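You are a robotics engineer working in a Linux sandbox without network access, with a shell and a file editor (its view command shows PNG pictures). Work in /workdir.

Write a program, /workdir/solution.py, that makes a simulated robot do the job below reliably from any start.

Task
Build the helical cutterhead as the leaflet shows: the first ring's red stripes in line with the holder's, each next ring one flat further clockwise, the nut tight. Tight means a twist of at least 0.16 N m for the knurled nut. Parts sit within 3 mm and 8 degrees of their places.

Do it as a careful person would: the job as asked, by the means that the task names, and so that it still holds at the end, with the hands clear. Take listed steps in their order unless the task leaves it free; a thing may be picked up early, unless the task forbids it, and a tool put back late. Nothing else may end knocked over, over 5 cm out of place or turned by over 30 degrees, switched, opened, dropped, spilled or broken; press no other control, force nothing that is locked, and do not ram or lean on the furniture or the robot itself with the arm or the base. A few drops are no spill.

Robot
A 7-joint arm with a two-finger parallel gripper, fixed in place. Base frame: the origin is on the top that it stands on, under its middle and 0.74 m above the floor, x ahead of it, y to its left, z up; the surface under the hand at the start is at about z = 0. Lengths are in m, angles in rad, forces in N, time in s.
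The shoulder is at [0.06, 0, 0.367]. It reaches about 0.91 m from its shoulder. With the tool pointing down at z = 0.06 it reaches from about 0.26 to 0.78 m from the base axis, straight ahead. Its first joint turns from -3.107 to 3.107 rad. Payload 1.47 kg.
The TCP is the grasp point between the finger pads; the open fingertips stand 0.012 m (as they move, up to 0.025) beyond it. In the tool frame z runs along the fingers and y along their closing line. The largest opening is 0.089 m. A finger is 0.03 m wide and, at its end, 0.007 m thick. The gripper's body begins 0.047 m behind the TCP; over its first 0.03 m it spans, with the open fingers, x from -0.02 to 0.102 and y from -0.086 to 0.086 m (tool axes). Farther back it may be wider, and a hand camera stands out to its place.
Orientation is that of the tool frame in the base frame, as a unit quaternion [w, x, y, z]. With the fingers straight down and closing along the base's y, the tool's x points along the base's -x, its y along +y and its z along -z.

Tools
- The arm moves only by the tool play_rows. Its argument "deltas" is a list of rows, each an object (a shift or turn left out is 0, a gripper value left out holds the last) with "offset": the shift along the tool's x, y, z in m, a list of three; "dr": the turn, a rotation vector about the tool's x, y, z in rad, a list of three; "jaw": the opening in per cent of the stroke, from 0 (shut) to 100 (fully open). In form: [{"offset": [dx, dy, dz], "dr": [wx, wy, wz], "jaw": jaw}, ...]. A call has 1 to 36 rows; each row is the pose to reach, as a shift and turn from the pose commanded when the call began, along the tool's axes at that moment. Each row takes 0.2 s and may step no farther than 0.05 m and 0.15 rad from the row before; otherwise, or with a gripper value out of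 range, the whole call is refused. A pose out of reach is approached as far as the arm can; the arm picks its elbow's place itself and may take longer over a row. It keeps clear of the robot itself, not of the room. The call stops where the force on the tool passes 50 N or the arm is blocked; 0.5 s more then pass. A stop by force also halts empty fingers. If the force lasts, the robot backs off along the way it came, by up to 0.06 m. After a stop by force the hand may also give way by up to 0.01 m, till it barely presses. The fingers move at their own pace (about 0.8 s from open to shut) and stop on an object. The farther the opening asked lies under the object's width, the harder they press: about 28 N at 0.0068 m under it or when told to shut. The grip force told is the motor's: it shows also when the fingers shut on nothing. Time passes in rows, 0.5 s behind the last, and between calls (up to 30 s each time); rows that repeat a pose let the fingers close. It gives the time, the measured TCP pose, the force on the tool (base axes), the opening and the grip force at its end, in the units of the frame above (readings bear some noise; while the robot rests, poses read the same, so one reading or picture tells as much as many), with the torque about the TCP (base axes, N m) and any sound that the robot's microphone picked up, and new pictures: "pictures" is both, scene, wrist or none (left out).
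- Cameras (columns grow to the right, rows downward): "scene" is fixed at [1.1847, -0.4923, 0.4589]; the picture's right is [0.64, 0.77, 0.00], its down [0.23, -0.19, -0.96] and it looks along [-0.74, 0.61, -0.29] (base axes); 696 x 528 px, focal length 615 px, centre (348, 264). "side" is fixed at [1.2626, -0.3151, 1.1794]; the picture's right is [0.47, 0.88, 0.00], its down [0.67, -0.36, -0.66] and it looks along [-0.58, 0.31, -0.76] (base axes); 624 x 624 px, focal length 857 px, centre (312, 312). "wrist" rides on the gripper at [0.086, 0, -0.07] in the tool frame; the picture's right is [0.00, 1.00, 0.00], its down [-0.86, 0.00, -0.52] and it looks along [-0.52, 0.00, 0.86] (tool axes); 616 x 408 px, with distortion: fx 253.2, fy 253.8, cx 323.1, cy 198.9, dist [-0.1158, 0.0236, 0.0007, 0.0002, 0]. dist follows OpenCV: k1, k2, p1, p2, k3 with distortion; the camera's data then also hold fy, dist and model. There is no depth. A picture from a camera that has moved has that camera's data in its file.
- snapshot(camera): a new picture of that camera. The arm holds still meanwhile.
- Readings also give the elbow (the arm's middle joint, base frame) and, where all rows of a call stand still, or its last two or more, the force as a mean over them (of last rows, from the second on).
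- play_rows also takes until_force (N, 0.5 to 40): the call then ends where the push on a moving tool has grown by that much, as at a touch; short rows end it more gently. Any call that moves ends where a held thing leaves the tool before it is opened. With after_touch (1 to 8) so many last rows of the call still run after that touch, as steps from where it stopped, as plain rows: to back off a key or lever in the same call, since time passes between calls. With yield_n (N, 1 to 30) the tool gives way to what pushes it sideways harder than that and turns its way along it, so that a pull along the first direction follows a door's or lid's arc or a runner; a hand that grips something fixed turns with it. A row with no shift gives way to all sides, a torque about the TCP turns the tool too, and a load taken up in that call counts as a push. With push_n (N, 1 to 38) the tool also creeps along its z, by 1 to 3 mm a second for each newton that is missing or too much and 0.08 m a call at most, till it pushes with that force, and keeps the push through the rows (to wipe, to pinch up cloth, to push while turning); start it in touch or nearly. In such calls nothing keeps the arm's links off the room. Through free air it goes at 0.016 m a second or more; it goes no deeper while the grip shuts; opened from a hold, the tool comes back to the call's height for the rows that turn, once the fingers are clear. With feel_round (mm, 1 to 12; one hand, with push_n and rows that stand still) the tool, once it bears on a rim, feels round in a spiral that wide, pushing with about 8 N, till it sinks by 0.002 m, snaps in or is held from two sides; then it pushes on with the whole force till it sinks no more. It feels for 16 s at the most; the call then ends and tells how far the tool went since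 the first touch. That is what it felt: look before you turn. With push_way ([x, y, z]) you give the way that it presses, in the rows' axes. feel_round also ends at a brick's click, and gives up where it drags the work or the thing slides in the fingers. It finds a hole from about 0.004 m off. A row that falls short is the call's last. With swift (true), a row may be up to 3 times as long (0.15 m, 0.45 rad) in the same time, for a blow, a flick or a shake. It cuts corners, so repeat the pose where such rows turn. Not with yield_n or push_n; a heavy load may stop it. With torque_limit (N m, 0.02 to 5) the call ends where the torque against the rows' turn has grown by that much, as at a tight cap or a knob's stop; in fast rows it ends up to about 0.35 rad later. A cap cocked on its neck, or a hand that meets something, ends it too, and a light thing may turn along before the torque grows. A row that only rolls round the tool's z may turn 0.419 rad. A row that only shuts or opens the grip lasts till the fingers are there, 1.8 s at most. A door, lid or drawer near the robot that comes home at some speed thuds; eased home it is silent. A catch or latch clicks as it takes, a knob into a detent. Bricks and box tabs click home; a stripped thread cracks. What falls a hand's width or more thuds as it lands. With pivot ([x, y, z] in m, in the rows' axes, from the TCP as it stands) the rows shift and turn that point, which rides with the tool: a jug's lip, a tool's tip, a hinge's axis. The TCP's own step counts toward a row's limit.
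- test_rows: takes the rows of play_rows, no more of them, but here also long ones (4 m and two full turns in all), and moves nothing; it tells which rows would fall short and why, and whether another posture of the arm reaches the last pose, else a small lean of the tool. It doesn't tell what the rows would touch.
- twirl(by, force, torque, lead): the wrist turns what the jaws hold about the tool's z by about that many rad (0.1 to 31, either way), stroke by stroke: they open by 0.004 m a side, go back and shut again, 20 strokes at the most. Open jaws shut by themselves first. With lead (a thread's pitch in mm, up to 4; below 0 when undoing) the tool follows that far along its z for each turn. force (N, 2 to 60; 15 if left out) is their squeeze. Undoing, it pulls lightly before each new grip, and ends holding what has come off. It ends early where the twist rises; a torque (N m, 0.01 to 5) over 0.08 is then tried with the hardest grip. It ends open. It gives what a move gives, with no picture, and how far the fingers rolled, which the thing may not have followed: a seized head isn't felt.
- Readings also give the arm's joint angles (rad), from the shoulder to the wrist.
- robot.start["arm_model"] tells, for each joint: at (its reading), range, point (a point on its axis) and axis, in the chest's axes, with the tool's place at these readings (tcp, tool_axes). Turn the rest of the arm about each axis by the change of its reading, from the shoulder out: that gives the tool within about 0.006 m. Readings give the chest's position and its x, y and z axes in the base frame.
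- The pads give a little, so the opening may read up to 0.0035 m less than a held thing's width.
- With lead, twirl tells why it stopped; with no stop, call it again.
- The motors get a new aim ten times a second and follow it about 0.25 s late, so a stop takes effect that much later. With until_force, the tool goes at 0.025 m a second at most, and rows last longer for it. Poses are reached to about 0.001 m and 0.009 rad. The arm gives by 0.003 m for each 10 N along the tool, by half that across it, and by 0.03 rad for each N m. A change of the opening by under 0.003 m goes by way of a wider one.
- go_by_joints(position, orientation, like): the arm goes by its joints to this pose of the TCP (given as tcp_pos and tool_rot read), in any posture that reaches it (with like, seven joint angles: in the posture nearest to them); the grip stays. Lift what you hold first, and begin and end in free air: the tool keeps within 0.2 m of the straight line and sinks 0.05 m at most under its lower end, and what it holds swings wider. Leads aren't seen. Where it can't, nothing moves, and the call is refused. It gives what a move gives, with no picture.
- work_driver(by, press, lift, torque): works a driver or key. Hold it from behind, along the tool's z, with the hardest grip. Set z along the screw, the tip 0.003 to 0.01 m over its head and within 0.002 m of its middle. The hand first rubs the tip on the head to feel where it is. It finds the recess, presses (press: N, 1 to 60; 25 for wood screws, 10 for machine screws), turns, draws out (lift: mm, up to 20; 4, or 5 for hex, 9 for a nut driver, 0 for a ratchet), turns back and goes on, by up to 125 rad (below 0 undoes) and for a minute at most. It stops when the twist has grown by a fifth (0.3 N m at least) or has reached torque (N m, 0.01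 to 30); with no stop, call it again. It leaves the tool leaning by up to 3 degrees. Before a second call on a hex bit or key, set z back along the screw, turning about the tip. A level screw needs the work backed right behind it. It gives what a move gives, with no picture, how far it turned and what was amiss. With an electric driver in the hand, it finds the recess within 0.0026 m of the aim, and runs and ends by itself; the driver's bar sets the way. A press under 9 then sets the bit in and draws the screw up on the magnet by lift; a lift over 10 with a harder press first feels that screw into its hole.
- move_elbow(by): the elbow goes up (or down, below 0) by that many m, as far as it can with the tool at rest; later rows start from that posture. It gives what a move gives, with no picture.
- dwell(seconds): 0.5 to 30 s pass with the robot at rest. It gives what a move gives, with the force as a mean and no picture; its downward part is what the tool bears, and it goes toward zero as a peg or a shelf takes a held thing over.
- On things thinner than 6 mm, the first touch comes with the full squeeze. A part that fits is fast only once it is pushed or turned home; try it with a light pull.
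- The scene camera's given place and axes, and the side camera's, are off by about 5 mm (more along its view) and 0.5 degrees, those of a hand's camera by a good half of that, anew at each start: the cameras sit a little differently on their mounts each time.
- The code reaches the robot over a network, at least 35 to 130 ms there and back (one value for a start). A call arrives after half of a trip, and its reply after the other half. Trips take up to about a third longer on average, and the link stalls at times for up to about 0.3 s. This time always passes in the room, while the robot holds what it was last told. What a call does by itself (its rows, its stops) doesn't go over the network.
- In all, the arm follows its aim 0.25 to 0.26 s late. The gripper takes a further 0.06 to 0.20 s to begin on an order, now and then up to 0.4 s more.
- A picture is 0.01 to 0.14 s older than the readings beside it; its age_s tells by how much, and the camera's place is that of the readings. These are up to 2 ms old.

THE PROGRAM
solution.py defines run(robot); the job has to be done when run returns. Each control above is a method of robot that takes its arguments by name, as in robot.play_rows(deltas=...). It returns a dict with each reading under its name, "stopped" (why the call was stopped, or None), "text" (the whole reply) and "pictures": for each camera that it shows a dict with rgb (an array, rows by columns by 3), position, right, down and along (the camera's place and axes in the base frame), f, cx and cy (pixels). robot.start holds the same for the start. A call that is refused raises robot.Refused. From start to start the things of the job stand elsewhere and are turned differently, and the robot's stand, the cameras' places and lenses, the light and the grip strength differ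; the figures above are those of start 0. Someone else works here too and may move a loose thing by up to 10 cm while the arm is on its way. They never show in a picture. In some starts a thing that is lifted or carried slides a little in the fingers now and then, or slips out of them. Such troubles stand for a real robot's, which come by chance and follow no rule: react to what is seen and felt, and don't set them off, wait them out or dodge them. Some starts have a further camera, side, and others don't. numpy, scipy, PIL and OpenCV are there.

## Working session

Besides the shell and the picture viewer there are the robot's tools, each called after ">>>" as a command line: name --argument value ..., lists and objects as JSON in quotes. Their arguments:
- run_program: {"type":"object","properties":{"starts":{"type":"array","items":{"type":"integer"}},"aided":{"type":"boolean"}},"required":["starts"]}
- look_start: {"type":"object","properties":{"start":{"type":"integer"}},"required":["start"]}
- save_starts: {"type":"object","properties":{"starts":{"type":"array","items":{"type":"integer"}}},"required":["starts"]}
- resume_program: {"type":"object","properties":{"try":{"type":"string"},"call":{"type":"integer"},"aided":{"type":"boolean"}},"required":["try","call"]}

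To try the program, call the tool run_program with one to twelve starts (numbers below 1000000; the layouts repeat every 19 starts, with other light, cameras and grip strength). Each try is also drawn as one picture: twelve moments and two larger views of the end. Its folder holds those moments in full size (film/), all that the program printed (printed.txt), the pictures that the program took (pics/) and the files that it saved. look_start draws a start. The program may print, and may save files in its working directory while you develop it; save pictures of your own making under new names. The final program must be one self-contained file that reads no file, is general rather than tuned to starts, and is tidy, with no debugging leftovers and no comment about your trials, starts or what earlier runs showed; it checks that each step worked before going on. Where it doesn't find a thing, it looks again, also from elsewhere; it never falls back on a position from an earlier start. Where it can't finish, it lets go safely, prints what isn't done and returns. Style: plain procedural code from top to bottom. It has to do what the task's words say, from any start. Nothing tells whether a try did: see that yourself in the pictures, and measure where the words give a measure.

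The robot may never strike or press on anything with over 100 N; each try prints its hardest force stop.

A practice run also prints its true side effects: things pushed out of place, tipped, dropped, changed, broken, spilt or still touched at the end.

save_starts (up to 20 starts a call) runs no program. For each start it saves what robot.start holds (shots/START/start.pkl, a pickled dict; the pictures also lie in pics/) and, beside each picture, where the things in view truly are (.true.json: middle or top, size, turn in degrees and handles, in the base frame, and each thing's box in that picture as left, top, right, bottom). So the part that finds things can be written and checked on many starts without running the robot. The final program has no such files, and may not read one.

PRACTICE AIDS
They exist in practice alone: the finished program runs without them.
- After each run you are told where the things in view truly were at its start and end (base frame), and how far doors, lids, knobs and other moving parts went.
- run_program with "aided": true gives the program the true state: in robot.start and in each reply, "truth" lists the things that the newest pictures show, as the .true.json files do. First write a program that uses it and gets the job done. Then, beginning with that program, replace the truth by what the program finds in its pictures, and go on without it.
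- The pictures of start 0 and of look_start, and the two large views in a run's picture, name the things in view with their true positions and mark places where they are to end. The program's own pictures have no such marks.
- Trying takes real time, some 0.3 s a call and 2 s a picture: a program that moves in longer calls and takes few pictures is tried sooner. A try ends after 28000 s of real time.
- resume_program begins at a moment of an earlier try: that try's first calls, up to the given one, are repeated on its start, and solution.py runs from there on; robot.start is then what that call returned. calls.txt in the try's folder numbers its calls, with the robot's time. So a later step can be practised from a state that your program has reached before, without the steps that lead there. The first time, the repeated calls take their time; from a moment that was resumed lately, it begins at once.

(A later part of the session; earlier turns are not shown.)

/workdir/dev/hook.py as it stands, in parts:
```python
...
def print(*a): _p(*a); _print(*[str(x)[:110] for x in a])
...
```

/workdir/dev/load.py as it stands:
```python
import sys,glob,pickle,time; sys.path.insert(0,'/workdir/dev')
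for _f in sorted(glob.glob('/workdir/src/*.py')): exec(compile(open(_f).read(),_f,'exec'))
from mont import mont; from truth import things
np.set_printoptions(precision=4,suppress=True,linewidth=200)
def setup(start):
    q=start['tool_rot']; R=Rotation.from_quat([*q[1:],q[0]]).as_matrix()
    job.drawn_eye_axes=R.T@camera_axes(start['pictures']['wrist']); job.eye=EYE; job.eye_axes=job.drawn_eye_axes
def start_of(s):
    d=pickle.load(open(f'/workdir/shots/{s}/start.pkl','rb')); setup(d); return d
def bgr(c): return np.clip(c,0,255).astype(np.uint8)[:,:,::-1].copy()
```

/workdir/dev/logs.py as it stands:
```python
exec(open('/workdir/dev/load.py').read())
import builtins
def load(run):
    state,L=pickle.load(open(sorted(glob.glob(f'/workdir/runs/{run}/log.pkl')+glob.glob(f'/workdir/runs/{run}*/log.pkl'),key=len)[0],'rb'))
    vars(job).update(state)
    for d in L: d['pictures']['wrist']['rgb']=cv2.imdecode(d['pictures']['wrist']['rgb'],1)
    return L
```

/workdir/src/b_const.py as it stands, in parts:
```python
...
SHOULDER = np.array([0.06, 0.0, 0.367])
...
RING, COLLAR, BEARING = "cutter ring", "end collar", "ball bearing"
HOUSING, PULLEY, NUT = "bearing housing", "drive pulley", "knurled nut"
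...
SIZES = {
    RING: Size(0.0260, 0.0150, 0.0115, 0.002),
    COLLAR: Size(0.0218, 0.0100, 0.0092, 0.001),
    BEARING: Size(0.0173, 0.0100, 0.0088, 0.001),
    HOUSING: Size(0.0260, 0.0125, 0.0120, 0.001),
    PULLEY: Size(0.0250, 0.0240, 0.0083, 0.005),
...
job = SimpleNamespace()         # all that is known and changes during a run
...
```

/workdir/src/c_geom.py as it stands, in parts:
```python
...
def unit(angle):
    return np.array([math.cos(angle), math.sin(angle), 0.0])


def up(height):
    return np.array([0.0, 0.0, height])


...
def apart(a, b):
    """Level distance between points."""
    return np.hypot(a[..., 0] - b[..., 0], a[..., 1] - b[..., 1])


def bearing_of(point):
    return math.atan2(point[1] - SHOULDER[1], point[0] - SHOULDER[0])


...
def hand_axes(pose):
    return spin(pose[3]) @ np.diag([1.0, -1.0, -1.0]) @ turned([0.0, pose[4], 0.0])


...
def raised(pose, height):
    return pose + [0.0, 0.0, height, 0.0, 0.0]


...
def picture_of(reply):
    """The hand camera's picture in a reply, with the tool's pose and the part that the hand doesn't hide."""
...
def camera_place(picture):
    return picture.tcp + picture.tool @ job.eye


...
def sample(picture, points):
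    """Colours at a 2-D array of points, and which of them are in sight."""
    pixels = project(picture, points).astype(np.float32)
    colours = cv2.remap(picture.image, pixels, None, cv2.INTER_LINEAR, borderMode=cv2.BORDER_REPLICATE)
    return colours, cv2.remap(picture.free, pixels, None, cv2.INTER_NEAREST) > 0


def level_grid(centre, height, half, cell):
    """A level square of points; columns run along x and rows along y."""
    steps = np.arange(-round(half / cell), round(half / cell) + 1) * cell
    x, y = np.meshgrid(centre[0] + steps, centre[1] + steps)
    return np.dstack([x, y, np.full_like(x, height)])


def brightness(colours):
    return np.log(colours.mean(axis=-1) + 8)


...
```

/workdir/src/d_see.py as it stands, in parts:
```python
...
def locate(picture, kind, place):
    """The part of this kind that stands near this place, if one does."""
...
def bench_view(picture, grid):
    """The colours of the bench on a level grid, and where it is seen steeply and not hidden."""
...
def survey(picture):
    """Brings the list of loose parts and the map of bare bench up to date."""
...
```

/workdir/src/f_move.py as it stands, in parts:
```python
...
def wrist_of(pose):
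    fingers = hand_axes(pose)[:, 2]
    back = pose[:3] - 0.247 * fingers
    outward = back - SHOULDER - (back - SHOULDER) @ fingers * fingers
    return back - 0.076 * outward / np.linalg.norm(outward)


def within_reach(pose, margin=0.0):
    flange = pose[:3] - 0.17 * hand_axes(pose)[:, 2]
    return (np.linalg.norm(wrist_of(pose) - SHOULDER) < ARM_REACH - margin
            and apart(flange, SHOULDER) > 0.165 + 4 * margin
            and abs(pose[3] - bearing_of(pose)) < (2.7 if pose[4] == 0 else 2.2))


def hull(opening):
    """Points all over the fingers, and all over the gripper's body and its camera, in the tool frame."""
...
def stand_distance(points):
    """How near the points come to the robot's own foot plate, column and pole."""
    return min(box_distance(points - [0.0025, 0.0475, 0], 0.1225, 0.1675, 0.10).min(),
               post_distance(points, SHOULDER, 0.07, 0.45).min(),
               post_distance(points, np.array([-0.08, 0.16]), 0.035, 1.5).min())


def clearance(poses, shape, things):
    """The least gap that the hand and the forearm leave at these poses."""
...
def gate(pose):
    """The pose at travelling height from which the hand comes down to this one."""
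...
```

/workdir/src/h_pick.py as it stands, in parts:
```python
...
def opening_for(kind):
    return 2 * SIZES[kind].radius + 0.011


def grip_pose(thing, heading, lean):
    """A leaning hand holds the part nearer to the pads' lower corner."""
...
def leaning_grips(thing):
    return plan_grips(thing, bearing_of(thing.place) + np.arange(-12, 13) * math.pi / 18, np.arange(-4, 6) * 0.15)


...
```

```bash
cd /workdir && cat > dev/t17.py <<'EOF'
exec(open('/workdir/dev/logs.py').read())
np.set_printoptions(precision=2)
A=[]
for f in sorted(glob.glob('/workdir/runs/01[3-9]*/log.pkl')):
    st,L=pickle.load(open(f,'rb')); T=st.get('track')
    if T is None or not len(T): continue
    A.append((f.split('/')[-2],T))
pickle.dump(A,open('/workdir/dev/tracks.pkl','wb'))
EOF
python3 dev/t17.py; cat > dev/t18.py <<'EOF'
exec(open('/workdir/dev/logs.py').read())
np.set_printoptions(precision=2)
A=pickle.load(open('/workdir/dev/tracks.pkl','rb'))
for name,T in A:
    P=T[:,5:10]; Q=T[:,10:]
    d=np.array([np.linalg.norm(wrist_of(p)-SHOULDER) for p in P])
    print(name,len(T),'dmin %.3f'%d.min(),'q4max %.2f'%Q[:,3].max(),'q6min %.2f'%Q[:,5].min(),'|q3| %.2f'%np.abs(Q[:,2]).max(),'|q5| %.2f'%np.abs(Q[:,4]).max(), 'lean %.2f %.2f'%(P[:,4].min(),P[:,4].max()))
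d=pickle.load(open('/workdir/shots/0/start.pkl','rb')); print(d['arm_model'])
EOF
python3 dev/t18.py
```

```text
013_start17 399 dmin 0.116 q4max 3.06 q6min -0.38 |q3| 2.17 |q5| 1.98 lean -0.60 0.66
013_start2 380 dmin 0.133 q4max 3.16 q6min -0.14 |q3| 0.89 |q5| 0.87 lean -0.60 0.65
013_start3 368 dmin 0.109 q4max 3.16 q6min -0.21 |q3| 2.99 |q5| 1.82 lean -0.60 0.50
013_start9 348 dmin 0.133 q4max 3.15 q6min -0.22 |q3| 0.54 |q5| 0.85 lean -0.60 0.50
014_start10 317 dmin 0.208 q4max 2.91 q6min 0.03 |q3| 0.49 |q5| 0.86 lean -0.60 0.50
014_start11 295 dmin 0.119 q4max 3.14 q6min -0.51 |q3| 2.63 |q5| 1.12 lean -0.60 0.50
014_start4 318 dmin 0.104 q4max 3.11 q6min -0.15 |q3| 2.16 |q5| 2.03 lean -0.60 0.62
014_start5 356 dmin 0.148 q4max 3.08 q6min -0.62 |q3| 1.09 |q5| 1.11 lean -0.60 0.75
014_start6 350 dmin 0.131 q4max 3.06 q6min -0.21 |q3| 2.18 |q5| 1.68 lean -0.60 0.50
014_start7 320 dmin 0.181 q4max 2.99 q6min -0.15 |q3| 1.19 |q5| 1.13 lean -0.60 0.56
015_start12 264 dmin 0.165 q4max 2.99 q6min -1.48 |q3| 2.54 |q5| 2.85 lean -0.60 0.75
015_start13 293 dmin 0.221 q4max 2.87 q6min -0.06 |q3| 1.00 |q5| 0.85 lean -0.60 0.50
015_start14 258 dmin 0.121 q4max 3.12 q6min -0.27 |q3| 2.15 |q5| 1.96 lean -0.60 0.50
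015_start15 289 dmin 0.224 q4max 2.85 q6min -0.28 |q3| 1.03 |q5| 0.86 lean -0.60 0.75
016_start0 343 dmin 0.131 q4max 3.15 q6min -0.39 |q3| 0.65 |q5| 0.85 lean -0.60 0.50
016_start1 337 dmin 0.219 q4max 2.87 q6min -0.12 |q3| 0.58 |q5| 0.85 lean -0.60 0.63
016_start12 365 dmin 0.145 q4max 3.11 q6min -0.16 |q3| 0.60 |q5| 1.43 lean -0.60 0.50
016_start13 320 dmin 0.212 q4max 2.90 q6min -0.06 |q3| 0.64 |q5| 0.85 lean -0.60 0.50
016_start14 377 dmin 0.146 q4max 3.11 q6min -0.25 |q3| 0.73 |q5| 0.85 lean -0.60 0.52
016_start15 323 dmin 0.224 q4max 2.86 q6min -0.06 |q3| 0.43 |q5| 0.85 lean -0.60 0.50
016_start16 366 dmin 0.133 q4max 3.05 q6min -0.16 |q3| 2.20 |q5| 1.57 lean -0.60 0.75
016_start18 433 dmin 0.220 q4max 2.86 q6min -0.48 |q3| 0.66 |q5| 0.86 lean -0.60 0.63
016_start8 316 dmin 0.149 q4max 3.11 q6min -0.25 |q3| 0.78 |q5| 0.76 lean -0.60 0.50
017_start1 232 dmin 0.240 q4max 2.80 q6min -0.11 |q3| 0.35 |q5| 0.86 lean -0.60 0.63
017_start14 224 dmin 0.145 q4max 3.07 q6min -1.66 |q3| 2.90 |q5| 3.05 lean -0.60 1.12
017_start6 210 dmin 0.217 q4max 2.88 q6min 0.04 |q3| 0.47 |q5| 0.85 lean -0.60 0.50
018_start1 229 dmin 0.251 q4max 2.77 q6min -0.13 |q3| 0.56 |q5| 0.85 lean -0.60 0.63
018_start11 203 dmin 0.240 q4max 2.80 q6min 0.09 |q3| 0.38 |q5| 0.86 lean -0.60 0.50
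018_start17 217 dmin 0.242 q4max 2.80 q6min -1.30 |q3| 0.65 |q5| 0.86 lean -0.60 1.12
018_start7 200 dmin 0.244 q4max 2.79 q6min 0.12 |q3| 0.40 |q5| 0.85 lean -0.60 0.56
018_start9 214 dmin 0.145 q4max 2.92 q6min -1.63 |q3| 3.02 |q5| 3.08 lean -0.60 1.12
019_start1 374 dmin 0.161 q4max 3.05 q6min -1.57 |q3| 2.20 |q5| 2.97 lean -0.60 0.97
019_start11 532 dmin 0.150 q4max 3.05 q6min -1.55 |q3| 2.51 |q5| 2.67 lean -0.60 0.97
019_start17 484 dmin 0.157 q4max 3.03 q6min -1.65 |q3| 2.56 |q5| 2.72 lean -0.60 0.97
019_start7 321 dmin 0.149 q4max 3.07 q6min -1.50 |q3| 2.64 |q5| 2.96 lean -0.60 0.97
019_start9 658 dmin 0.157 q4max 3.06 q6min -1.52 |q3| 2.83 |q5| 2.91 lean -0.60 0.97
{'at': [0.95592, -0.71838, -0.25115, 2.1766, -0.16511, 1.66609, -2.39232], 'range': [[-3.05433, 3.05433], [-2.02458, 2.05949], [-3.05433, 3.05433], [-0.05236, 3.15905], [-3.05433, 3.05433], [-1.65806, 3.10669], [-3.05433, 3.05433]], 'point': [[0.06, 0.0, 0.0], [0.06, 0.0, 0.0], [-0.0512, -0.1575, 0.2206], [-0.0185, -0.1338, 0.2541], [0.2345, 0.0841, 0.3628], [0.2345, 0.0841, 0.3628], [0.2902, 0.1359, 0.2658]], 'axis': [[0.0, 0.0, 1.0], [-0.8168, 0.5769, 0.0], [-0.3797, -0.5376, 0.7529], [-0.6832, 0.7117, 0.1636], [0.7289, 0.6779, 0.0953], [-0.681, 0.7323, 0.0], [0.0, 0.0, -1.0]], 'slides': [False, False, False, False, False, False, False], 'tcp': [0.2902, 0.1359, 0.116], 'tool_axes': [[-1.0, 0.0002, 0.0], [0.0002, 1.0, 0.0], [0.0, 0.0, -1.0]]}
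```

```bash
cd /workdir && cat > dev/t18.py <<'EOF'
exec(open('/workdir/dev/logs.py').read())
np.set_printoptions(precision=2)
A=pickle.load(open('/workdir/dev/tracks.pkl','rb'))
for name,T in A:
    if name[:3] not in ('013','014','016'): continue
    last=None
    for t in T:
        p=t[5:10]; q=t[10:]; d=np.linalg.norm(wrist_of(p)-SHOULDER)
        if (d<0.2 or abs(q[2])>1.2 or abs(q[4])>1.5) and (last is None or np.abs(p-last).max()>0.01):
            print(name,int(t[0]),'r %.2f z %.2f rel %.2f lean %.2f'%(apart(p,SHOULDER),p[2],p[3]-bearing_of(p),p[4]),'d %.3f'%d,q); last=p
EOF
python3 dev/t18.py | head -90
```

```text
013_start17 121 r 0.18 z 0.07 rel -0.43 lean 0.00 d 0.116 [ 0.99 -0.51 -1.76  3.06 -1.62  0.5   1.44]
013_start17 123 r 0.18 z 0.06 rel -0.44 lean 0.00 d 0.121 [ 1.12 -0.53 -1.91  3.03 -1.72  0.5   1.52]
013_start17 124 r 0.18 z 0.02 rel -0.44 lean 0.00 d 0.142 [ 1.32 -0.75 -2.17  2.95 -1.98  0.66  1.68]
013_start17 127 r 0.18 z 0.07 rel -0.44 lean 0.00 d 0.116 [ 1.01 -0.45 -1.76  3.06 -1.59  0.44  1.44]
013_start2 268 r 0.26 z 0.07 rel 0.03 lean 0.00 d 0.187 [-0.68  0.12  0.19  2.96 -0.36  0.07  0.22]
013_start2 373 r 0.17 z 0.07 rel 0.00 lean -0.15 d 0.133 [-0.71 -0.12  0.36  3.16  0.22  0.25 -0.13]
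013_start2 376 r 0.17 z 0.03 rel -0.00 lean -0.15 d 0.152 [-0.39  0.29 -0.27  3.06 -0.69 -0.07  0.48]
013_start2 379 r 0.17 z 0.07 rel -0.00 lean -0.15 d 0.133 [-0.67 -0.1   0.3   3.16  0.17  0.23 -0.1 ]
013_start3 59 r 0.23 z 0.07 rel 1.16 lean 0.00 d 0.166 [-0.79  0.08 -0.08  3.04  0.32  0.03 -1.37]
013_start3 62 r 0.23 z 0.02 rel 1.15 lean 0.00 d 0.184 [-1.07  0.37  0.19  2.98  0.33 -0.21 -1.4 ]
013_start3 65 r 0.23 z 0.07 rel 1.15 lean 0.00 d 0.166 [-0.76  0.06 -0.11  3.05  0.27  0.03 -1.33]
013_start3 142 r 0.18 z 0.07 rel 0.00 lean -0.15 d 0.145 [-0.75 -0.05 -0.63  3.12 -0.18  0.22  0.13]
013_start3 145 r 0.18 z 0.03 rel 0.00 lean -0.15 d 0.163 [-1.18  0.32  0.15  2.97  1.04 -0.01 -0.74]
013_start3 148 r 0.18 z 0.07 rel 0.00 lean -0.15 d 0.144 [ 0.59  0.7  -1.42  3.    1.37  0.78 -0.86]
013_start3 149 r 0.28 z 0.32 rel 0.00 lean -0.15 d 0.320 [ 0.52  0.83 -2.33  2.5   0.51  1.46 -0.54]
013_start3 152 r 0.28 z 0.07 rel 0.00 lean -0.15 d 0.246 [ 0.88 -0.21 -2.57  2.77 -0.36  0.37  0.26]
013_start3 154 r 0.28 z 0.03 rel 0.00 lean -0.15 d 0.257 [ 1.1  -0.4  -2.86  2.71 -0.62  0.24  0.46]
013_start3 155 r 0.28 z 0.07 rel 0.00 lean -0.15 d 0.246 [ 0.9  -0.21 -2.58  2.77 -0.36  0.36  0.26]
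013_start3 156 r 0.27 z 0.32 rel 0.00 lean 0.14 d 0.247 [ 1.02  0.94 -2.71  2.76  0.41  1.17 -0.37]
013_start3 159 r 0.28 z 0.32 rel -0.22 lean 0.00 d 0.286 [ 1.02  0.74 -2.7   2.63  0.31  1.22 -0.07]
013_start3 162 r 0.28 z 0.07 rel -0.22 lean 0.00 d 0.210 [ 0.93 -0.19 -2.71  2.87 -0.66  0.13  0.69]
013_start3 164 r 0.28 z 0.06 rel -0.22 lean 0.00 d 0.213 [ 1.03 -0.24 -2.84  2.84 -0.79  0.1   0.79]
013_start3 165 r 0.28 z 0.02 rel -0.22 lean 0.00 d 0.225 [ 1.1  -0.43 -2.99  2.7  -1.34  0.07  1.27]
013_start3 168 r 0.28 z 0.07 rel -0.22 lean 0.00 d 0.210 [ 0.74 -0.21 -2.55  2.85 -0.77  0.17  0.77]
013_start3 189 r 0.14 z 0.07 rel 0.52 lean -0.15 d 0.109 [ 0.31 -0.68 -1.58  3.13 -1.48  0.82  0.41]
013_start3 191 r 0.14 z 0.06 rel 0.53 lean -0.15 d 0.114 [ 0.44 -0.65 -1.71  3.1  -1.55  0.78  0.47]
013_start3 192 r 0.14 z 0.03 rel 0.53 lean -0.15 d 0.133 [ 0.79 -0.78 -2.1   3.   -1.82  0.83  0.68]
013_start3 195 r 0.14 z 0.07 rel 0.53 lean -0.15 d 0.110 [ 0.38 -0.61 -1.59  3.12 -1.45  0.74  0.44]
013_start3 231 r 0.13 z 0.07 rel 0.00 lean -0.30 d 0.136 [-0.2  -0.1   0.2   3.15  0.06  0.39 -0.04]
013_start3 234 r 0.13 z 0.03 rel 0.00 lean -0.30 d 0.154 [-0.11  0.26 -0.02  3.08 -0.27  0.1   0.17]
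013_start3 237 r 0.13 z 0.07 rel 0.00 lean -0.30 d 0.136 [-0.28 -0.11  0.31  3.15  0.12  0.4  -0.07]
013_start9 100 r 0.23 z 0.07 rel -0.21 lean 0.00 d 0.162 [ 0.13  0.05 -0.06  3.06  0.15  0.04  0.11]
013_start9 102 r 0.23 z 0.06 rel -0.20 lean 0.00 d 0.165 [ 0.02  0.12  0.05  3.05  0.19 -0.03  0.08]
013_start9 103 r 0.23 z 0.02 rel -0.20 lean 0.00 d 0.181 [-0.05  0.36  0.1   3.    0.15 -0.22  0.08]
013_start9 106 r 0.23 z 0.07 rel -0.20 lean 0.00 d 0.161 [ 0.11  0.05 -0.06  3.06  0.14  0.03  0.11]
013_start9 185 r 0.13 z 0.07 rel -0.52 lean -0.30 d 0.133 [ 0.49 -0.11  0.1   3.15  0.37  0.41  0.09]
013_start9 187 r 0.13 z 0.06 rel -0.51 lean -0.30 d 0.136 [ 0.52 -0.03  0.1   3.13  0.44  0.34  0.05]
013_start9 188 r 0.13 z 0.03 rel -0.51 lean -0.30 d 0.152 [ 0.44  0.27  0.28  3.05  0.79  0.13 -0.22]
013_start9 191 r 0.13 z 0.07 rel -0.51 lean -0.30 d 0.133 [ 0.56 -0.12  0.04  3.15  0.36  0.4   0.11]
014_start11 98 r 0.27 z 0.07 rel -0.56 lean 0.00 d 0.198 [ 0.16  0.12  0.04  2.94 -0.07  0.08  0.61]
014_start11 164 r 0.18 z 0.07 rel 0.35 lean 0.00 d 0.119 [ 0.99  0.03 -0.88  3.14 -1.   -0.02  0.3 ]
014_start11 167 r 0.18 z 0.02 rel 0.35 lean 0.00 d 0.144 [ 1.08  0.58 -0.79  3.04 -0.91 -0.51  0.41]
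014_start11 170 r 0.18 z 0.07 rel 0.35 lean 0.00 d 0.119 [ 0.96  0.02 -0.84  3.13 -1.01 -0.02  0.3 ]
014_start11 171 r 0.49 z 0.32 rel 1.28 lean 0.00 d 0.460 [ 2.15 -0.35 -1.73  1.96 -0.38  1.15 -1.  ]
014_start11 173 r 0.49 z 0.24 rel 1.28 lean 0.00 d 0.431 [ 2.68 -0.24 -2.35  2.09 -0.22  0.89 -1.12]
014_start11 177 r 0.49 z 0.15 rel 1.28 lean 0.00 d 0.416 [ 2.67 -0.48 -2.36  2.14 -0.52  0.72 -0.91]
014_start11 179 r 0.49 z 0.24 rel 1.28 lean 0.00 d 0.432 [ 2.52 -0.28 -2.18  2.1  -0.29  0.9  -1.06]
014_start11 180 r 0.49 z 0.24 rel -0.29 lean 0.00 d 0.432 [ 2.63 -0.26 -2.3   2.09 -0.24  0.9   0.47]
014_start11 182 r 0.59 z 0.32 rel -0.00 lean 0.26 d 0.481 [ 2.46 -0.29 -2.38  1.87 -0.28  0.81  0.19]
014_start11 184 r 0.65 z 0.32 rel -0.01 lean 0.00 d 0.604 [ 2.76 -0.74 -2.47  1.14 -0.44  1.39  0.23]
014_start11 186 r 0.65 z 0.07 rel -0.01 lean 0.00 d 0.572 [ 2.7  -1.09 -2.48  1.34 -0.73  0.96  0.39]
014_start11 189 r 0.65 z 0.02 rel -0.01 lean 0.00 d 0.579 [ 2.72 -1.18 -2.51  1.3  -0.78  0.9   0.4 ]
014_start11 192 r 0.65 z 0.07 rel -0.01 lean 0.00 d 0.573 [ 2.69 -1.1  -2.46  1.34 -0.76  0.96  0.4 ]
014_start11 193 r 0.49 z 0.32 rel -0.00 lean 0.00 d 0.460 [ 2.26 -0.2  -1.9   1.97 -0.21  1.11  0.15]
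014_start11 194 r 0.49 z 0.24 rel -0.00 lean 0.00 d 0.431 [ 2.4  -0.35 -2.05  2.09 -0.39  0.93  0.29]
014_start11 199 r 0.49 z 0.16 rel -0.00 lean 0.00 d 0.416 [ 2.55 -0.52 -2.22  2.13 -0.6   0.77  0.42]
014_start11 202 r 0.49 z 0.24 rel -0.00 lean 0.00 d 0.431 [ 2.4  -0.35 -2.04  2.09 -0.4   0.93  0.29]
014_start11 205 r 0.60 z 0.32 rel -0.00 lean 0.34 d 0.473 [ 2.46 -0.4  -2.1   1.88 -0.52  0.76  0.34]
014_start11 208 r 0.66 z 0.32 rel -0.08 lean 0.00 d 0.618 [ 3.01 -0.83 -2.41  1.01 -0.51  1.46  0.3 ]
014_start11 210 r 0.69 z 0.07 rel -0.08 lean 0.00 d 0.617 [ 3.02 -1.26 -2.4   1.01 -0.79  1.12  0.39]
014_start11 213 r 0.69 z 0.03 rel -0.08 lean 0.00 d 0.623 [ 3.05 -1.37 -2.42  0.94 -0.82  1.07  0.38]
014_start11 216 r 0.69 z 0.07 rel -0.08 lean 0.00 d 0.617 [ 3.02 -1.28 -2.39  1.   -0.81  1.13  0.39]
014_start11 217 r 0.49 z 0.32 rel -0.00 lean 0.00 d 0.460 [ 2.18 -0.31 -1.77  1.95 -0.34  1.15  0.25]
014_start11 219 r 0.49 z 0.24 rel -0.00 lean 0.00 d 0.432 [ 2.38 -0.38 -2.02  2.08 -0.42  0.94  0.3 ]
014_start11 224 r 0.49 z 0.17 rel -0.00 lean 0.00 d 0.417 [ 2.51 -0.51 -2.18  2.13 -0.59  0.8   0.41]
014_start11 227 r 0.49 z 0.24 rel -0.00 lean 0.00 d 0.432 [ 2.36 -0.38 -2.    2.09 -0.43  0.93  0.31]
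014_start11 230 r 0.46 z 0.32 rel 0.00 lean 0.26 d 0.363 [ 2.15  0.38 -2.13  2.34  0.48  0.8  -0.36]
014_start11 233 r 0.52 z 0.32 rel 0.96 lean 0.00 d 0.485 [ 2.39 -0.26 -2.23  1.85 -0.23  1.14 -0.8 ]
014_start11 235 r 0.52 z 0.07 rel 0.96 lean 0.00 d 0.445 [ 2.61 -0.74 -2.52  1.99 -0.72  0.65 -0.48]
014_start11 238 r 0.52 z 0.02 rel 0.97 lean 0.00 d 0.452 [ 2.62 -0.87 -2.54  1.95 -0.85  0.61 -0.39]
014_start11 241 r 0.52 z 0.07 rel 0.97 lean 0.00 d 0.445 [ 2.54 -0.77 -2.45  1.99 -0.79  0.68 -0.43]
014_start11 242 r 0.49 z 0.32 rel -0.00 lean 0.00 d 0.460 [ 2.4  -0.15 -2.06  1.97 -0.15  1.1   0.11]
014_start11 243 r 0.49 z 0.24 rel -0.00 lean 0.00 d 0.431 [ 2.49 -0.3  -2.15  2.09 -0.33  0.91  0.24]
014_start11 248 r 0.49 z 0.17 rel -0.00 lean 0.00 d 0.417 [ 2.6  -0.46 -2.28  2.13 -0.51  0.77  0.36]
014_start11 251 r 0.49 z 0.24 rel -0.00 lean 0.00 d 0.432 [ 2.48 -0.3  -2.13  2.1  -0.33  0.91  0.24]
014_start11 254 r 0.60 z 0.32 rel 0.00 lean 0.43 d 0.452 [ 2.21 -0.26 -2.3   2.   -0.35  0.55  0.24]
014_start11 256 r 0.71 z 0.32 rel 0.00 lean 0.15 d 0.622 [ 2.68 -0.87 -2.48  0.95 -0.52  1.31  0.21]
014_start11 258 r 0.73 z 0.07 rel 0.00 lean 0.15 d 0.616 [ 2.7  -1.24 -2.56  1.   -0.68  0.92  0.28]
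014_start11 261 r 0.73 z 0.03 rel 0.00 lean 0.15 d 0.622 [ 2.7  -1.36 -2.52  0.93 -0.78  0.9   0.29]
014_start11 264 r 0.73 z 0.07 rel 0.00 lean 0.15 d 0.616 [ 2.67 -1.26 -2.48  1.   -0.77  0.94  0.3 ]
014_start11 265 r 0.62 z 0.32 rel 0.00 lean 0.15 d 0.539 [ 2.26 -0.57 -2.21  1.57 -0.52  1.11  0.31]
014_start11 268 r 0.62 z 0.07 rel 0.00 lean 0.15 d 0.509 [ 2.52 -0.87 -2.62  1.7  -0.7   0.6   0.44]
014_start11 270 r 0.62 z 0.03 rel 0.00 lean 0.15 d 0.516 [ 2.52 -0.99 -2.63  1.65 -0.81  0.56  0.5 ]
014_start11 271 r 0.62 z 0.07 rel 0.00 lean 0.15 d 0.509 [ 2.47 -0.9  -2.56  1.7  -0.77  0.63  0.48]
014_start11 272 r 0.56 z 0.32 rel 0.00 lean 0.26 d 0.454 [ 2.03 -0.22 -2.14  1.99 -0.27  0.78  0.18]
014_start11 274 r 0.62 z 0.32 rel -0.07 lean 0.00 d 0.577 [ 2.42 -0.67 -2.31  1.33 -0.49  1.35  0.35]
014_start11 277 r 0.62 z 0.07 rel -0.07 lean 0.00 d 0.544 [ 2.56 -0.94 -2.6   1.53 -0.6   0.84  0.42]
014_start11 280 r 0.62 z 0.03 rel -0.07 lean 0.00 d 0.550 [ 2.54 -1.06 -2.58  1.49 -0.71  0.81  0.47]
014_start11 283 r 0.62 z 0.07 rel -0.07 lean 0.00 d 0.544 [ 2.5  -0.98 -2.52  1.52 -0.68  0.87  0.46]
014_start11 284 r 0.49 z 0.32 rel -0.82 lean 0.00 d 0.460 [ 2.41 -0.14 -2.08  1.97 -0.14  1.1   0.92]
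```

```bash
cd /workdir && for r in runs/019_start7 runs/019_start1 runs/019_start17 runs/019_start11 runs/019_start9; do echo == $r; grep -v -E "elbow|approached as far as the arm can: row 1 \[" $r/dev.txt | grep -E "setback|views|out of reach|Trace|Error|test|track|SET" | cut -c1-200 | tail -22; done
```

```text
== runs/019_start7
SET 59 73 cutter ring | edge [0.622, -0.022, 0.025] 90 off [ 3.1  7.8 -2.7]
SET 85 100 cutter ring | flat [0.537, -0.019, 0.008] 180 off [ -5.    0.9 -15.2]
[106 206s] track [-1.2  1.4  4.7] 0.003 [0.665, 1.087, -0.251, 1.133, 0.272, 0.951, -0.044]
SET 131 145 bearing housing | edge [0.62, 0.133, 0.026] 90 off [ 1.   2.6 -0.2]
SET 158 174 bearing housing | flat [0.545, 0.082, 0.007] 180 off [ -5.1   1.4 -13.8]
setback the drive pulley isn't where it was seen
[228 418s] track [ 1.9 -2.  -4.6] 0.006 [0.075, -0.264, 0.028, 2.656, 0.07, 0.098, -0.063]
SET 219 233 knurled nut | edge [0.621, 0.152, 0.015] 90 off [ 0.5  2.5 -7.8]
SET 245 259 knurled nut | flat [0.628, 0.236, 0.007] 180 off [-3.4 -4.  -8.5]
[304 558s] track [ 1.8  3.8 -3.7] 0.002 [-0.18, 0.761, -0.049, 1.473, 0.038, 1.047, -0.016]
[305 558s] track [ 1.9  3.5 -3.2] 0.002 [-0.18, 0.759, -0.049, 1.475, 0.038, 1.045, -0.016]
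SET 291 305 end collar | edge [0.658, -0.057, 0.022] 90 off [-2.9  2.8 -0.7]
SET 317 331 end collar | flat None None off None
   [358] test: would fall short: row 8 (row 8: the arm would meet the robot's body; short by 0.014 m and 0.0 rad; another posture of the arm reaches the last pose)
SET 364 374 ball bearing | edge None None off None
Traceback (most recent call last):
TypeError: 'NoneType' object is not subscriptable
== runs/019_start1
   [419] text: out of reach, approached as far as the arm can: row 1 (row 1: the arm would meet the robot's body; short by 0.04 m and 0.0 rad) [3.06, 0.822, -2.203, 3.035, -0.459, 0.604, 1.838]
[419 722s] track [ 12.5   2.4 -78. ] 1.180 [3.06, 0.822, -2.203, 3.035, -0.459, 0.604, 1.838]
   [420] text: out of reach, approached as far as the arm can: row 1 (row 1: the arm would meet the robot's body; short by 0.035 m and 0.0 rad) [3.06, 0.822, -2.203, 3.035, -0.459, 0.604, 1.838]
[420 723s] track [  51.6 -245.   -78. ] 1.755 [3.06, 0.822, -2.203, 3.035, -0.459, 0.604, 1.838]
setback a pose was out of reach
   [423] text: out of reach, approached as far as the arm can: row 1 (row 1: the arm would meet the robot's body; short by 0.039 m and 0.0 rad) [3.06, 0.822, -2.203, 3.035, -0.459, 0.604, 1.838]
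[423 725s] track [ 12.5   2.4 -78. ] 1.180 [3.06, 0.822, -2.203, 3.035, -0.459, 0.604, 1.838]
   [424] text: out of reach, approached as far as the arm can: row 1 (row 1: the arm would meet the robot's body; short by 0.041 m and 0.0 rad) [3.06, 0.822, -2.203, 3.035, -0.459, 0.604, 1.838]
[424 726s] track [  51.6 -245.   -78. ] 1.755 [3.06, 0.822, -2.203, 3.035, -0.459, 0.604, 1.838]
setback a pose was out of reach
   [427] text: out of reach, approached as far as the arm can: row 1 (row 1: the arm would meet the robot's body; short by 0.038 m and 0.0 rad) [3.06, 0.822, -2.203, 3.035, -0.459, 0.604, 1.838]
[427 728s] track [ 12.5   2.4 -78. ] 1.180 [3.06, 0.822, -2.203, 3.035, -0.459, 0.604, 1.838]
   [428] text: out of reach, approached as far as the arm can: row 1 (row 1: the arm would meet the robot's body; short by 0.04 m and 0.0 rad) [3.06, 0.822, -2.203, 3.035, -0.459, 0.604, 1.838]
[428 729s] track [  51.6 -245.   -78. ] 1.755 [3.06, 0.822, -2.203, 3.035, -0.459, 0.604, 1.838]
setback a pose was out of reach
   [431] text: out of reach, approached as far as the arm can: row 1 (row 1: the arm would meet the robot's body; short by 0.038 m and 0.0 rad) [3.06, 0.822, -2.203, 3.035, -0.459, 0.604, 1.838]
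[431 731s] track [ 12.5   2.4 -78. ] 1.180 [3.06, 0.822, -2.203, 3.035, -0.459, 0.604, 1.838]
   [432] text: out of reach, approached as far as the arm can: row 1 (row 1: the arm would meet the robot's body; short by 0.04 m and 0.0 rad) [3.06, 0.822, -2.203, 3.035, -0.459, 0.604, 1.838]
[432 732s] track [-258.9   62.6  -78. ] 0.969 [3.06, 0.822, -2.203, 3.035, -0.459, 0.604, 1.838]
setback a pose was out of reach
   [435] text: out of reach, approached as far as the arm can: row 1 (row 1: the arm would meet the robot's body; short by 0.04 m and 0.0 rad) [3.06, 0.822, -2.203, 3.035, -0.459, 0.604, 1.838]
[435 734s] track [ 12.5   2.4 -78. ] 1.180 [3.06, 0.822, -2.203, 3.035, -0.459, 0.604, 1.838]
== runs/019_start17
SET 59 73 cutter ring | edge [0.511, -0.08, 0.026] 90 off [ 1.6 -0.  -0.2]
SET 85 99 cutter ring | flat [0.586, -0.118, 0.008] 180 off [ -3.6   2.2 -14.1]
SET 131 146 bearing housing | edge [0.54, -0.002, 0.026] 90 off [-0.8 -1.8 -0.8]
SET 158 172 bearing housing | flat [0.615, 0.001, 0.007] 180 off [ -5.    0.9 -13.7]
setback the drive pulley isn't where it was seen
SET 214 230 knurled nut | edge [0.438, 0.059, 0.007] 0 off [-32.3 138.2 -16.3]
   [268] text: out of reach, approached as far as the arm can: row 5 (row 5: joint 6 at its end (1 is at the shoulder); short by 0.009 m and 0.035 rad) [2.688, -0.976, -2.555, 0.707, 2.686, -1.653, -2
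[268 488s] track [-7.1 -4.1 -1. ] 0.040 [2.688, -0.976, -2.555, 0.707, 2.686, -1.653, -2.941]
views a pose was out of reach
SET 264 268 end collar | edge [0.541, -0.209, 0.022] 90 off [1.4 0.2 0.1]
SET 281 295 end collar | flat [0.457, -0.207, 0.005] 180 off [ -3.2   3.3 -14.8]
SET 328 343 ball bearing | edge [0.51, -0.007, 0.017] 90 off [ 0.2  3.7 -6.2]
   [352] test: would fall short: row 8 (row 8: joint 5 at its end (1 is at the shoulder); short by 0.042 m and 0.0 rad; another posture of the arm reaches the last pose)
SET 358 374 ball bearing | flat [0.469, -0.078, 0.005] 180 off [ -1.6   2.4 -10.2]
SET 503 517 cutter ring | drop [0.478, 0.133, 0.024] 0 off [0. 0. 0.]
SET 535 549 cutter ring | drop [0.479, 0.132, 0.024] 0 off [0. 0. 0.]
== runs/019_start11
SET 59 73 cutter ring | edge [0.54, -0.12, 0.026] 90 off [0.2 0.5 0.7]
SET 85 99 cutter ring | flat [0.616, -0.149, 0.008] 180 off [ -2.9   0.9 -13.5]
SET 131 148 bearing housing | edge [0.51, -0.05, 0.026] 90 off [ 0.5 -0.4  0.3]
   [157] test: would fall short: row 8 (row 8: joint 5 at its end (1 is at the shoulder); short by 0.019 m and 0.0 rad; another posture of the arm reaches the last pose)
SET 163 179 bearing housing | flat [0.473, -0.133, 0.007] 180 off [ -6.3  -3.4 -13.6]
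setback the drive pulley isn't where it was seen
SET 222 237 knurled nut | edge [0.529, -0.031, 0.015] 90 off [-1.3 -0.8 -7.5]
SET 249 268 knurled nut | flat [0.611, -0.038, 0.007] 180 off [-8.3  0.8 -9.1]
SET 300 310 end collar | edge [0.369, -0.149, 0.022] 90 off [-0.8  0.1 -1.1]
SET 323 333 end collar | flat [0.289, -0.158, 0.005] 180 off [ -0.8   1.6 -11.4]
SET 367 384 ball bearing | edge [0.519, 0.001, 0.018] 90 off [-1.   1.3 -4. ]
SET 396 410 ball bearing | flat [0.669, 0.04, 0.005] 180 off [-0.4 -0.5 -8.8]
SET 426 437 cutter ring | drop [0.563, 0.295, 0.008] 180 off [0. 0. 0.]
SET 454 469 cutter ring | drop [0.481, 0.16, 0.024] 0 off [0. 0. 0.]
SET 487 495 cutter ring | drop [0.41, 0.098, 0.025] 90 off [0. 0. 0.]
SET 560 575 cutter ring | drop [0.487, 0.018, 0.008] 180 off [0. 0. 0.]
setback the end collar isn't where it was seen
setback the end collar isn't where it was seen
SET 613 627 cutter ring | drop [0.485, 0.158, 0.039] 0 off [0. 0. 0.]
== runs/019_start9
SET 198 212 drive pulley | edge [0.532, -0.117, 0.025] 90 off [ 1.   1.5 -0.5]
SET 224 238 drive pulley | flat [0.613, -0.119, 0.012] 180 off [ -6.7   0.9 -13.6]
SET 286 300 knurled nut | edge [0.685, 0.116, 0.007] 0 off [ 25.3  -4.4 -14.8]
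SET 333 347 end collar | edge [0.655, 0.21, 0.022] 90 off [24.5 -0.3  0.2]
SET 359 373 end collar | flat [0.587, 0.117, 0.005] 180 off [ -3.7  -0.7 -12.5]
SET 406 421 ball bearing | edge [0.53, -0.027, 0.018] 90 off [ 1.4 -5.6 -1.5]
   [430] test: would fall short: row 8 (row 8: joint 5 at its end (1 is at the shoulder); short by 0.031 m and 0.0 rad; another posture of the arm reaches the last pose)
   [447] text: out of reach, approached as far as the arm can: row 3 (row 3: the arm would meet the robot's body; short by 0.01 m and 0.0 rad) [-2.512, 0.361, 2.827, 3.053, 1.028, -0.342, -0.784]
[447 799s] track [ 11.1  -1.4 121.7] 0.005 [-2.512, 0.361, 2.827, 3.053, 1.028, -0.342, -0.784]
views a pose was out of reach
SET 437 447 ball bearing | flat [0.488, -0.1, 0.005] 180 off [ -1.2   1.4 -10. ]
SET 468 482 cutter ring | drop [0.437, 0.301, 0.018] 26 off [0. 0. 0.]
SET 498 512 end collar | drop [0.513, 0.199, 0.021] 180 off [0. 0. 0.]
SET 529 543 cutter ring | drop [0.467, 0.326, 0.018] 154 off [0. 0. 0.]
setback a finger met something beside the cutter ring
SET 571 585 cutter ring | drop [0.482, 0.323, 0.008] 180 off [0. 0. 0.]
SET 603 618 cutter ring | drop [0.441, 0.173, 0.017] 22 off [0. 0. 0.]
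SET 636 651 cutter ring | drop [0.412, 0.319, 0.008] 180 off [0. 0. 0.]
[661 1162s] track [-6.1  1.1  0.4] 0.018 [0.532, 0.541, -0.068, 2.391, 0.202, 0.225, 2.047]
[662 1162s] track [-6.2  1.1  0.4] 0.019 [0.532, 0.541, -0.068, 2.391, 0.202, 0.225, 2.047]
SET 689 705 cutter ring | drop [0.432, 0.213, 0.024] 0 off [0. 0. 0.]
SET 741 757 cutter ring | drop [0.434, 0.212, 0.024] 0 off [0. 0. 0.]
```

```bash
cd /workdir && grep -n -B14 -A12 "can't be reached" runs/016_start16/dev.txt | cut -c1-260 | head -90; grep -h "Setback" runs/01[346]*/dev.txt | sed 's/row [0-9]*/row/' | sort | uniq -c | sort -rn
```

```text
60-[179 306s] pre cutter ring [178.9 339.5   0.2] yaw -99 score 1.00 rel 0.18 lean 0.00 err [-0.1 -0.5 -0.3] tilt 0 yaw -0.3
61-[183 312s] grip cutter ring [178.9 339.6   0.2] yaw -99 score 0.98 rel 0.17 lean 0.00 err [-0.1 -0.4 -0.3] tilt 0 yaw -0.2
62-[187 319s] held cutter ring [482.7 189.1 213.9] yaw -120 score 0.92 rel 0.62 lean 0.00 err [-0.4  0.2  0.4] tilt 0 yaw 0.3
63-[190 325s] down 0.0212 F [-1.5  0.2 -1.6] w 0.0518
64-[194 329s] seat cutter ring [480.1 189.7 104.6] yaw 60 score 0.95 rel 0.62 lean 0.00 err [ 0.1 -0.3 -0.9] tilt 0 yaw 0.3
65-[196 333s] hover cutter ring [156.8 109.    0.2] yaw 162 score 0.99 rel 0.00 lean 0.00 err [ 0.8  1.  -0.3] tilt 0 yaw -0.2
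66-   [198] test: would fall short: row 7 (row 7: the arm would meet the robot's body; short by 0.015 m and 0.0 rad; another posture of the arm reaches the last pose)
67-   [200] test: would fall short: row 7, 8 (row 7: the arm would meet the robot's body; short by 0.026 m and 0.0 rad; another posture of the arm reaches the last pose)
68-   [202] test: would fall short: row 7, 8 (row 7: the arm would meet the robot's body; short by 0.03 m and 0.0 rad; another posture of the arm reaches the last pose)
69-[204 346s] elbow [1.532, -0.96, -0.922, 2.587, -0.164, 1.534, -1.929] F [ 0.7  0.  -0.5] w 0.0627
70-   [205] text: out of reach, approached as far as the arm can: row 1 [0.609, -0.545, -0.164, 2.58, 0.283, 1.576, -2.513]
71-[205 347s] elbow [0.609, -0.545, -0.164, 2.58, 0.283, 1.576, -2.513] chest axes: [[1.0, 0.0, 0.0], [0.0, 1.0, 0.0], [0.0, 0.0, 1.0]] F [-0.1  0.1 -1.4] w 0.0627
72-   [206] test: would fall short: row 6, 7, 8 (row 6: the arm would meet the robot's body; short by 0.006 m and 0.0 rad; another posture of the arm reaches the last pose)
73-   [208] test: would fall short: row 7, 8 (row 7: the arm would meet the robot's body; short by 0.037 m and 0.0 rad; another posture of the arm reaches the last pose)
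74:Setback: the cutter ring can't be reached.
75-[208 348s] setback F [0.  0.4 0. ] w 0.0627
76-[211 356s] elbow [0.033, -0.897, 0.623, 2.639, 0.489, 1.328, -0.478] F [ 0.9  0.1 -0.4] w 0.0889
77-   [212] text: out of reach, approached as far as the arm can: row 1 [0.529, -0.737, 0.234, 2.665, 0.168, 1.206, -0.164]
78-[212 357s] elbow [0.529, -0.737, 0.234, 2.665, 0.168, 1.206, -0.164] chest axes: [[1.0, 0.0, 0.0], [0.0, 1.0, 0.0], [0.0, 0.0, 1.0]] F [-0.4  0.1 -1. ] w 0.0889
79-[215 360s] hover cutter ring [156.6 108.9   0.2] yaw 163 score 0.99 rel -0.00 lean 0.00 err [ 0.6  0.9 -0.3] tilt 0 yaw 0.9
80-   [217] test: would fall short: row 7 (row 7: the arm would meet the robot's body; short by 0.018 m and 0.0 rad; another posture of the arm reaches the last pose)
81-[218 364s] elbow [0.384, -0.82, 0.3, 2.674, 0.284, 1.414, 0.363] F [-0.3  0.   0.2] w 0.0629
82-   [219] text: out of reach, approached as far as the arm can: row 1 [0.572, -0.792, 0.15, 2.683, 0.187, 1.382, 0.478]
83-[219 365s] elbow [0.572, -0.792, 0.15, 2.683, 0.187, 1.382, 0.478] chest axes: [[1.0, 0.0, 0.0], [0.0, 1.0, 0.0], [0.0, 0.0, 1.0]] F [-1.3  0.1 -0.1] w 0.0629
84-   [220] test: would fall short: row 7, 8 (row 7: the arm would meet the robot's body; short by 0.031 m and 0.0 rad; another posture of the arm reaches the last pose)
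85-   [222] test: would fall short: row 7, 8 (row 7: the arm would meet the robot's body; short by 0.031 m and 0.0 rad; another posture of the arm reaches the last pose)
86-[224 373s] elbow [1.534, -0.956, -0.929, 2.585, -0.159, 1.536, -1.934] F [ 0.6 -0.5 -0.1] w 0.0629
87-   [225] text: out of reach, approached as far as the arm can: row 1 [0.611, -0.541, -0.168, 2.578, 0.283, 1.581, -2.519]
88-[225 375s] elbow [0.611, -0.541, -0.168, 2.578, 0.283, 1.581, -2.519] chest axes: [[1.0, 0.0, 0.0], [0.0, 1.0, 0.0], [0.0, 0.0, 1.0]] F [ 0.1 -0.3 -0.2] w 0.0629
89-   [226] test: would fall short: row 6, 7, 8 (row 6: the arm would meet the robot's body; short by 0.006 m and 0.0 rad; another posture of the arm reaches the last pose)
90-   [228] test: would fall short: row 7, 8 (row 7: the arm would meet the robot's body; short by 0.037 m and 0.0 rad; another posture of the arm reaches the last pose)
91:Setback: the cutter ring can't be reached.
92-[228 376s] setback F [ 0.  -0.4 -0.8] w 0.0629
93-[231 383s] elbow [0.033, -0.904, 0.623, 2.642, 0.494, 1.33, -0.485] F [0.8 1.  0.1] w 0.0888
94-   [232] text: out of reach, approached as far as the arm can: row 1 [0.517, -0.742, 0.248, 2.665, 0.182, 1.206, -0.173]
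95-[232 384s] elbow [0.517, -0.742, 0.248, 2.665, 0.182, 1.206, -0.173] chest axes: [[1.0, 0.0, 0.0], [0.0, 1.0, 0.0], [0.0, 0.0, 1.0]] F [-0.5  0.2  0.2] w 0.0888
96-[235 387s] hover cutter ring [156.9 109.2   0.2] yaw 162 score 0.99 rel 0.00 lean 0.00 err [ 0.9  1.2 -0.3] tilt 0 yaw 0.1
97-[239 394s] pre cutter ring [156.4 108.4   0.2] yaw 162 score 0.91 rel -0.87 lean -0.30 err [ 0.4  0.4 -0.3] tilt 0 yaw 0.1
98-[243 400s] grip cutter ring [155.9 108.3   0.2] yaw 163 score 0.86 rel -0.87 lean -0.30 err [-0.1  0.3 -0.3] tilt 0 yaw 0.9
99-[245 404s] elbow [2.168, -0.855, -1.004, 2.384, -0.482, 1.569, 0.846] F [-0.1 -0.1 -1.2] w 0.0538
100-   [246] text: out of reach, approached as far as the arm can: row 1 [1.285, -0.417, -0.335, 2.417, -0.038, 1.405, 0.346]
101-[246 406s] elbow [1.285, -0.417, -0.335, 2.417, -0.038, 1.405, 0.346] chest axes: [[1.0, 0.0, 0.0], [0.0, 1.0, 0.0], [0.0, 0.0, 1.0]] F [ 0.1 -0.9 -1.3] w 0.0538
102-[257 423s] elbow [1.133, -0.913, -0.337, 2.773, -0.325, 1.124, 0.291] F [-0.8 -0.9 -1.2] w 0.0887
103-   [258] text: out of reach, approached as far as the arm can: row 1 [1.031, -0.89, -0.253, 2.779, -0.243, 1.101, 0.216]
     18 Setback: stopped in row: the held thing left the tool; the commanded pose is now the measured one.
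     13 Setback: the knurled nut isn't where it was seen.
      8 Setback: the drive pulley isn't seen on its seat.
      5 Setback: the cutter ring isn't where it was seen.
      2 Setback: the cutter ring can't be reached.
      1 Setback: the fingers didn't close on the knurled nut.
```

```bash
cd /workdir && cat > dev/t19.py <<'EOF'
exec(open('/workdir/dev/logs.py').read())
np.set_printoptions(precision=2)
L=load('016_start16')
d=[d for d in L if d['n']==196][0]; job.stack=d['stack']; job.things=[]
survey(picture_of(d)); th=d['tags'][0][1]
print([(t.kind,t.place) for t in job.things]); th=min(job.things,key=lambda t:apart(t.place,th.place))
for p in leaning_grips(th): print('rel %.2f lean %.2f d %.3f %.3f'%(p[3]-bearing_of(p),p[4],np.linalg.norm(wrist_of(p)-SHOULDER),np.linalg.norm(wrist_of(raised(p,.15))-SHOULDER)))
sh=hull(opening_for(RING))
for lean in (-.3,-.45,-.6):
    p=grip_pose(th,bearing_of(th.place),lean); print(lean,within_reach(p),clearance([p],sh,[]),clearance([p],sh,[t for t in job.things if t is not th]), stand_distance(p[:3]+sh[0]@hand_axes(p).T), gate(p))
EOF
python3 dev/t19.py
```

```text
[('cutter ring', array([0.16, 0.11, 0.  ]))]
rel -0.87 lean -0.30 d 0.153 0.143
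rel -0.70 lean -0.15 d 0.133 0.119
rel -0.69 lean -0.30 d 0.158 0.150
rel -0.86 lean -0.45 d 0.183 0.173
rel -1.04 lean -0.30 d 0.147 0.135
rel -0.69 lean -0.45 d 0.190 0.182
rel -1.04 lean -0.45 d 0.174 0.162
rel -0.86 lean -0.60 d 0.218 0.203
rel 2.10 lean 0.45 d 0.174 0.162
rel -0.69 lean -0.60 d 0.227 0.214
rel -1.03 lean -0.60 d 0.207 0.190
rel 2.11 lean 0.60 d 0.207 0.190
rel 2.13 lean 0.75 d 0.245 0.221
-0.3 True -0.031361591353114227 -0.031361591353114227 -0.031361591353114227 [ 0.2   0.15  0.32  0.84 -0.3 ]
-0.45 True -0.028307104309768155 -0.028307104309768155 -0.028307104309768155 [ 0.2   0.16  0.32  0.84 -0.45]
-0.6 True -0.024877377111683974 -0.024877377111683974 -0.024877377111683974 [ 0.2   0.16  0.32  0.84 -0.6 ]
```

```bash
cd /workdir && cat > dev/t20.py <<'EOF'
exec(open('/workdir/dev/logs.py').read())
np.set_printoptions(precision=3)
R={}
angles = np.arange(72) * math.pi / 36
rays = np.array([unit(a) for a in angles])
for f in sorted(glob.glob('/workdir/runs/01[3-9]*/log.pkl')):
    run=f.split('/')[-2]; L=load(run)
    for d in L:
        if d['held'] or not d.get('truth'): continue
        job.stack=d['stack']; p=None
        for x in d['truth']:
            if x['name'] not in (RING,PULLEY,HOUSING) or x['centre'][2]>0.014 or 3<x['tilt']<177: continue
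            if x['name']==RING and x['tilt']<90: continue
            p=p or picture_of(d); c=np.array([*x['centre'][:2],job.holder[2]])
            near=d['tcp_pos'][2]<0.12 and apart(c,np.array(d['tcp_pos']))<0.04 and d['grip_width']>0.056
            if not near and (d['tcp_pos'][2]<0.12 or bench_view(p,level_grid(c,0.012,0.03,0.002))[1].mean()<0.97): continue
            if x['name']==RING: kind=PULLEY
            else: kind=x['name']
            eye=camera_place(p); mid=c+up(SIZES[x['name']].height/2)
            depth=(eye[2]-job.holder[2]-SIZES[kind].height/2)/(eye[2]-mid[2]); g=eye+(mid-eye)*depth-up(SIZES[kind].height/2)
            th=locate(p,kind,g)
            if th is None: R.setdefault((x['name'],x['tilt']>90,near),[]).append([np.nan,0]); continue
            colours = sample(p, th.place+up(SIZES[kind].height) + np.arange(40)[:, None, None] * 0.001 * rays)[0]
            light = brightness(colours) - np.median(brightness(colours[34:]))
            if kind==PULLEY:
                mark = ndimage.uniform_filter1d(light[12:21].mean(axis=0), 3, mode="wrap"); v=np.median(mark)-mark.min()
                i=mark.argmin(); v=min(mark[(i+5)%72],mark[i-5])-mark[i]
            else: v=abs((light[19:23] * np.exp(6j * angles)).mean())
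            R.setdefault((x['name'],x['tilt']>90,near),[]).append([v,th.score])
for k,v in sorted(R.items()):
    v=np.array(v); ok=~np.isnan(v[:,0])
    print(k,len(v),'located',ok.sum(),*( ['value',np.percentile(v[ok,0],[0,2,10,50,90,100]),'score',np.percentile(v[ok,1],[0,2,50,100])] if ok.any() else []))
EOF
time python3 dev/t20.py
```

```text
('bearing housing', False, False) 432 located 432 value [0.054 0.063 0.067 0.08  0.097 0.113] score [0.862 0.875 0.92  0.964]
('bearing housing', False, True) 41 located 41 value [0.086 0.09  0.094 0.109 0.12  0.134] score [0.87  0.871 0.908 0.939]
('bearing housing', True, False) 177 located 177 value [0.    0.001 0.002 0.007 0.019 0.029] score [0.655 0.675 0.757 0.884]
('bearing housing', True, True) 10 located 3 value [0.006 0.006 0.006 0.007 0.007 0.007] score [0.664 0.664 0.674 0.7  ]
('cutter ring', True, False) 290 located 262 value [0.027 0.108 0.171 0.296 0.544 0.764] score [0.651 0.669 0.758 0.842]
('cutter ring', True, True) 13 located 0
('drive pulley', False, False) 489 located 489 value [0.366 0.405 0.455 0.595 0.727 0.806] score [0.856 0.89  0.965 0.996]
('drive pulley', False, True) 43 located 43 value [0.726 0.738 0.764 0.824 0.913 0.958] score [0.778 0.865 0.969 0.997]
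('drive pulley', True, False) 12 located 12 value [0.002 0.002 0.003 0.007 0.015 0.026] score [0.701 0.704 0.842 0.863]
real	2m3.587s
user	2m1.472s
sys	0m1.099s
```

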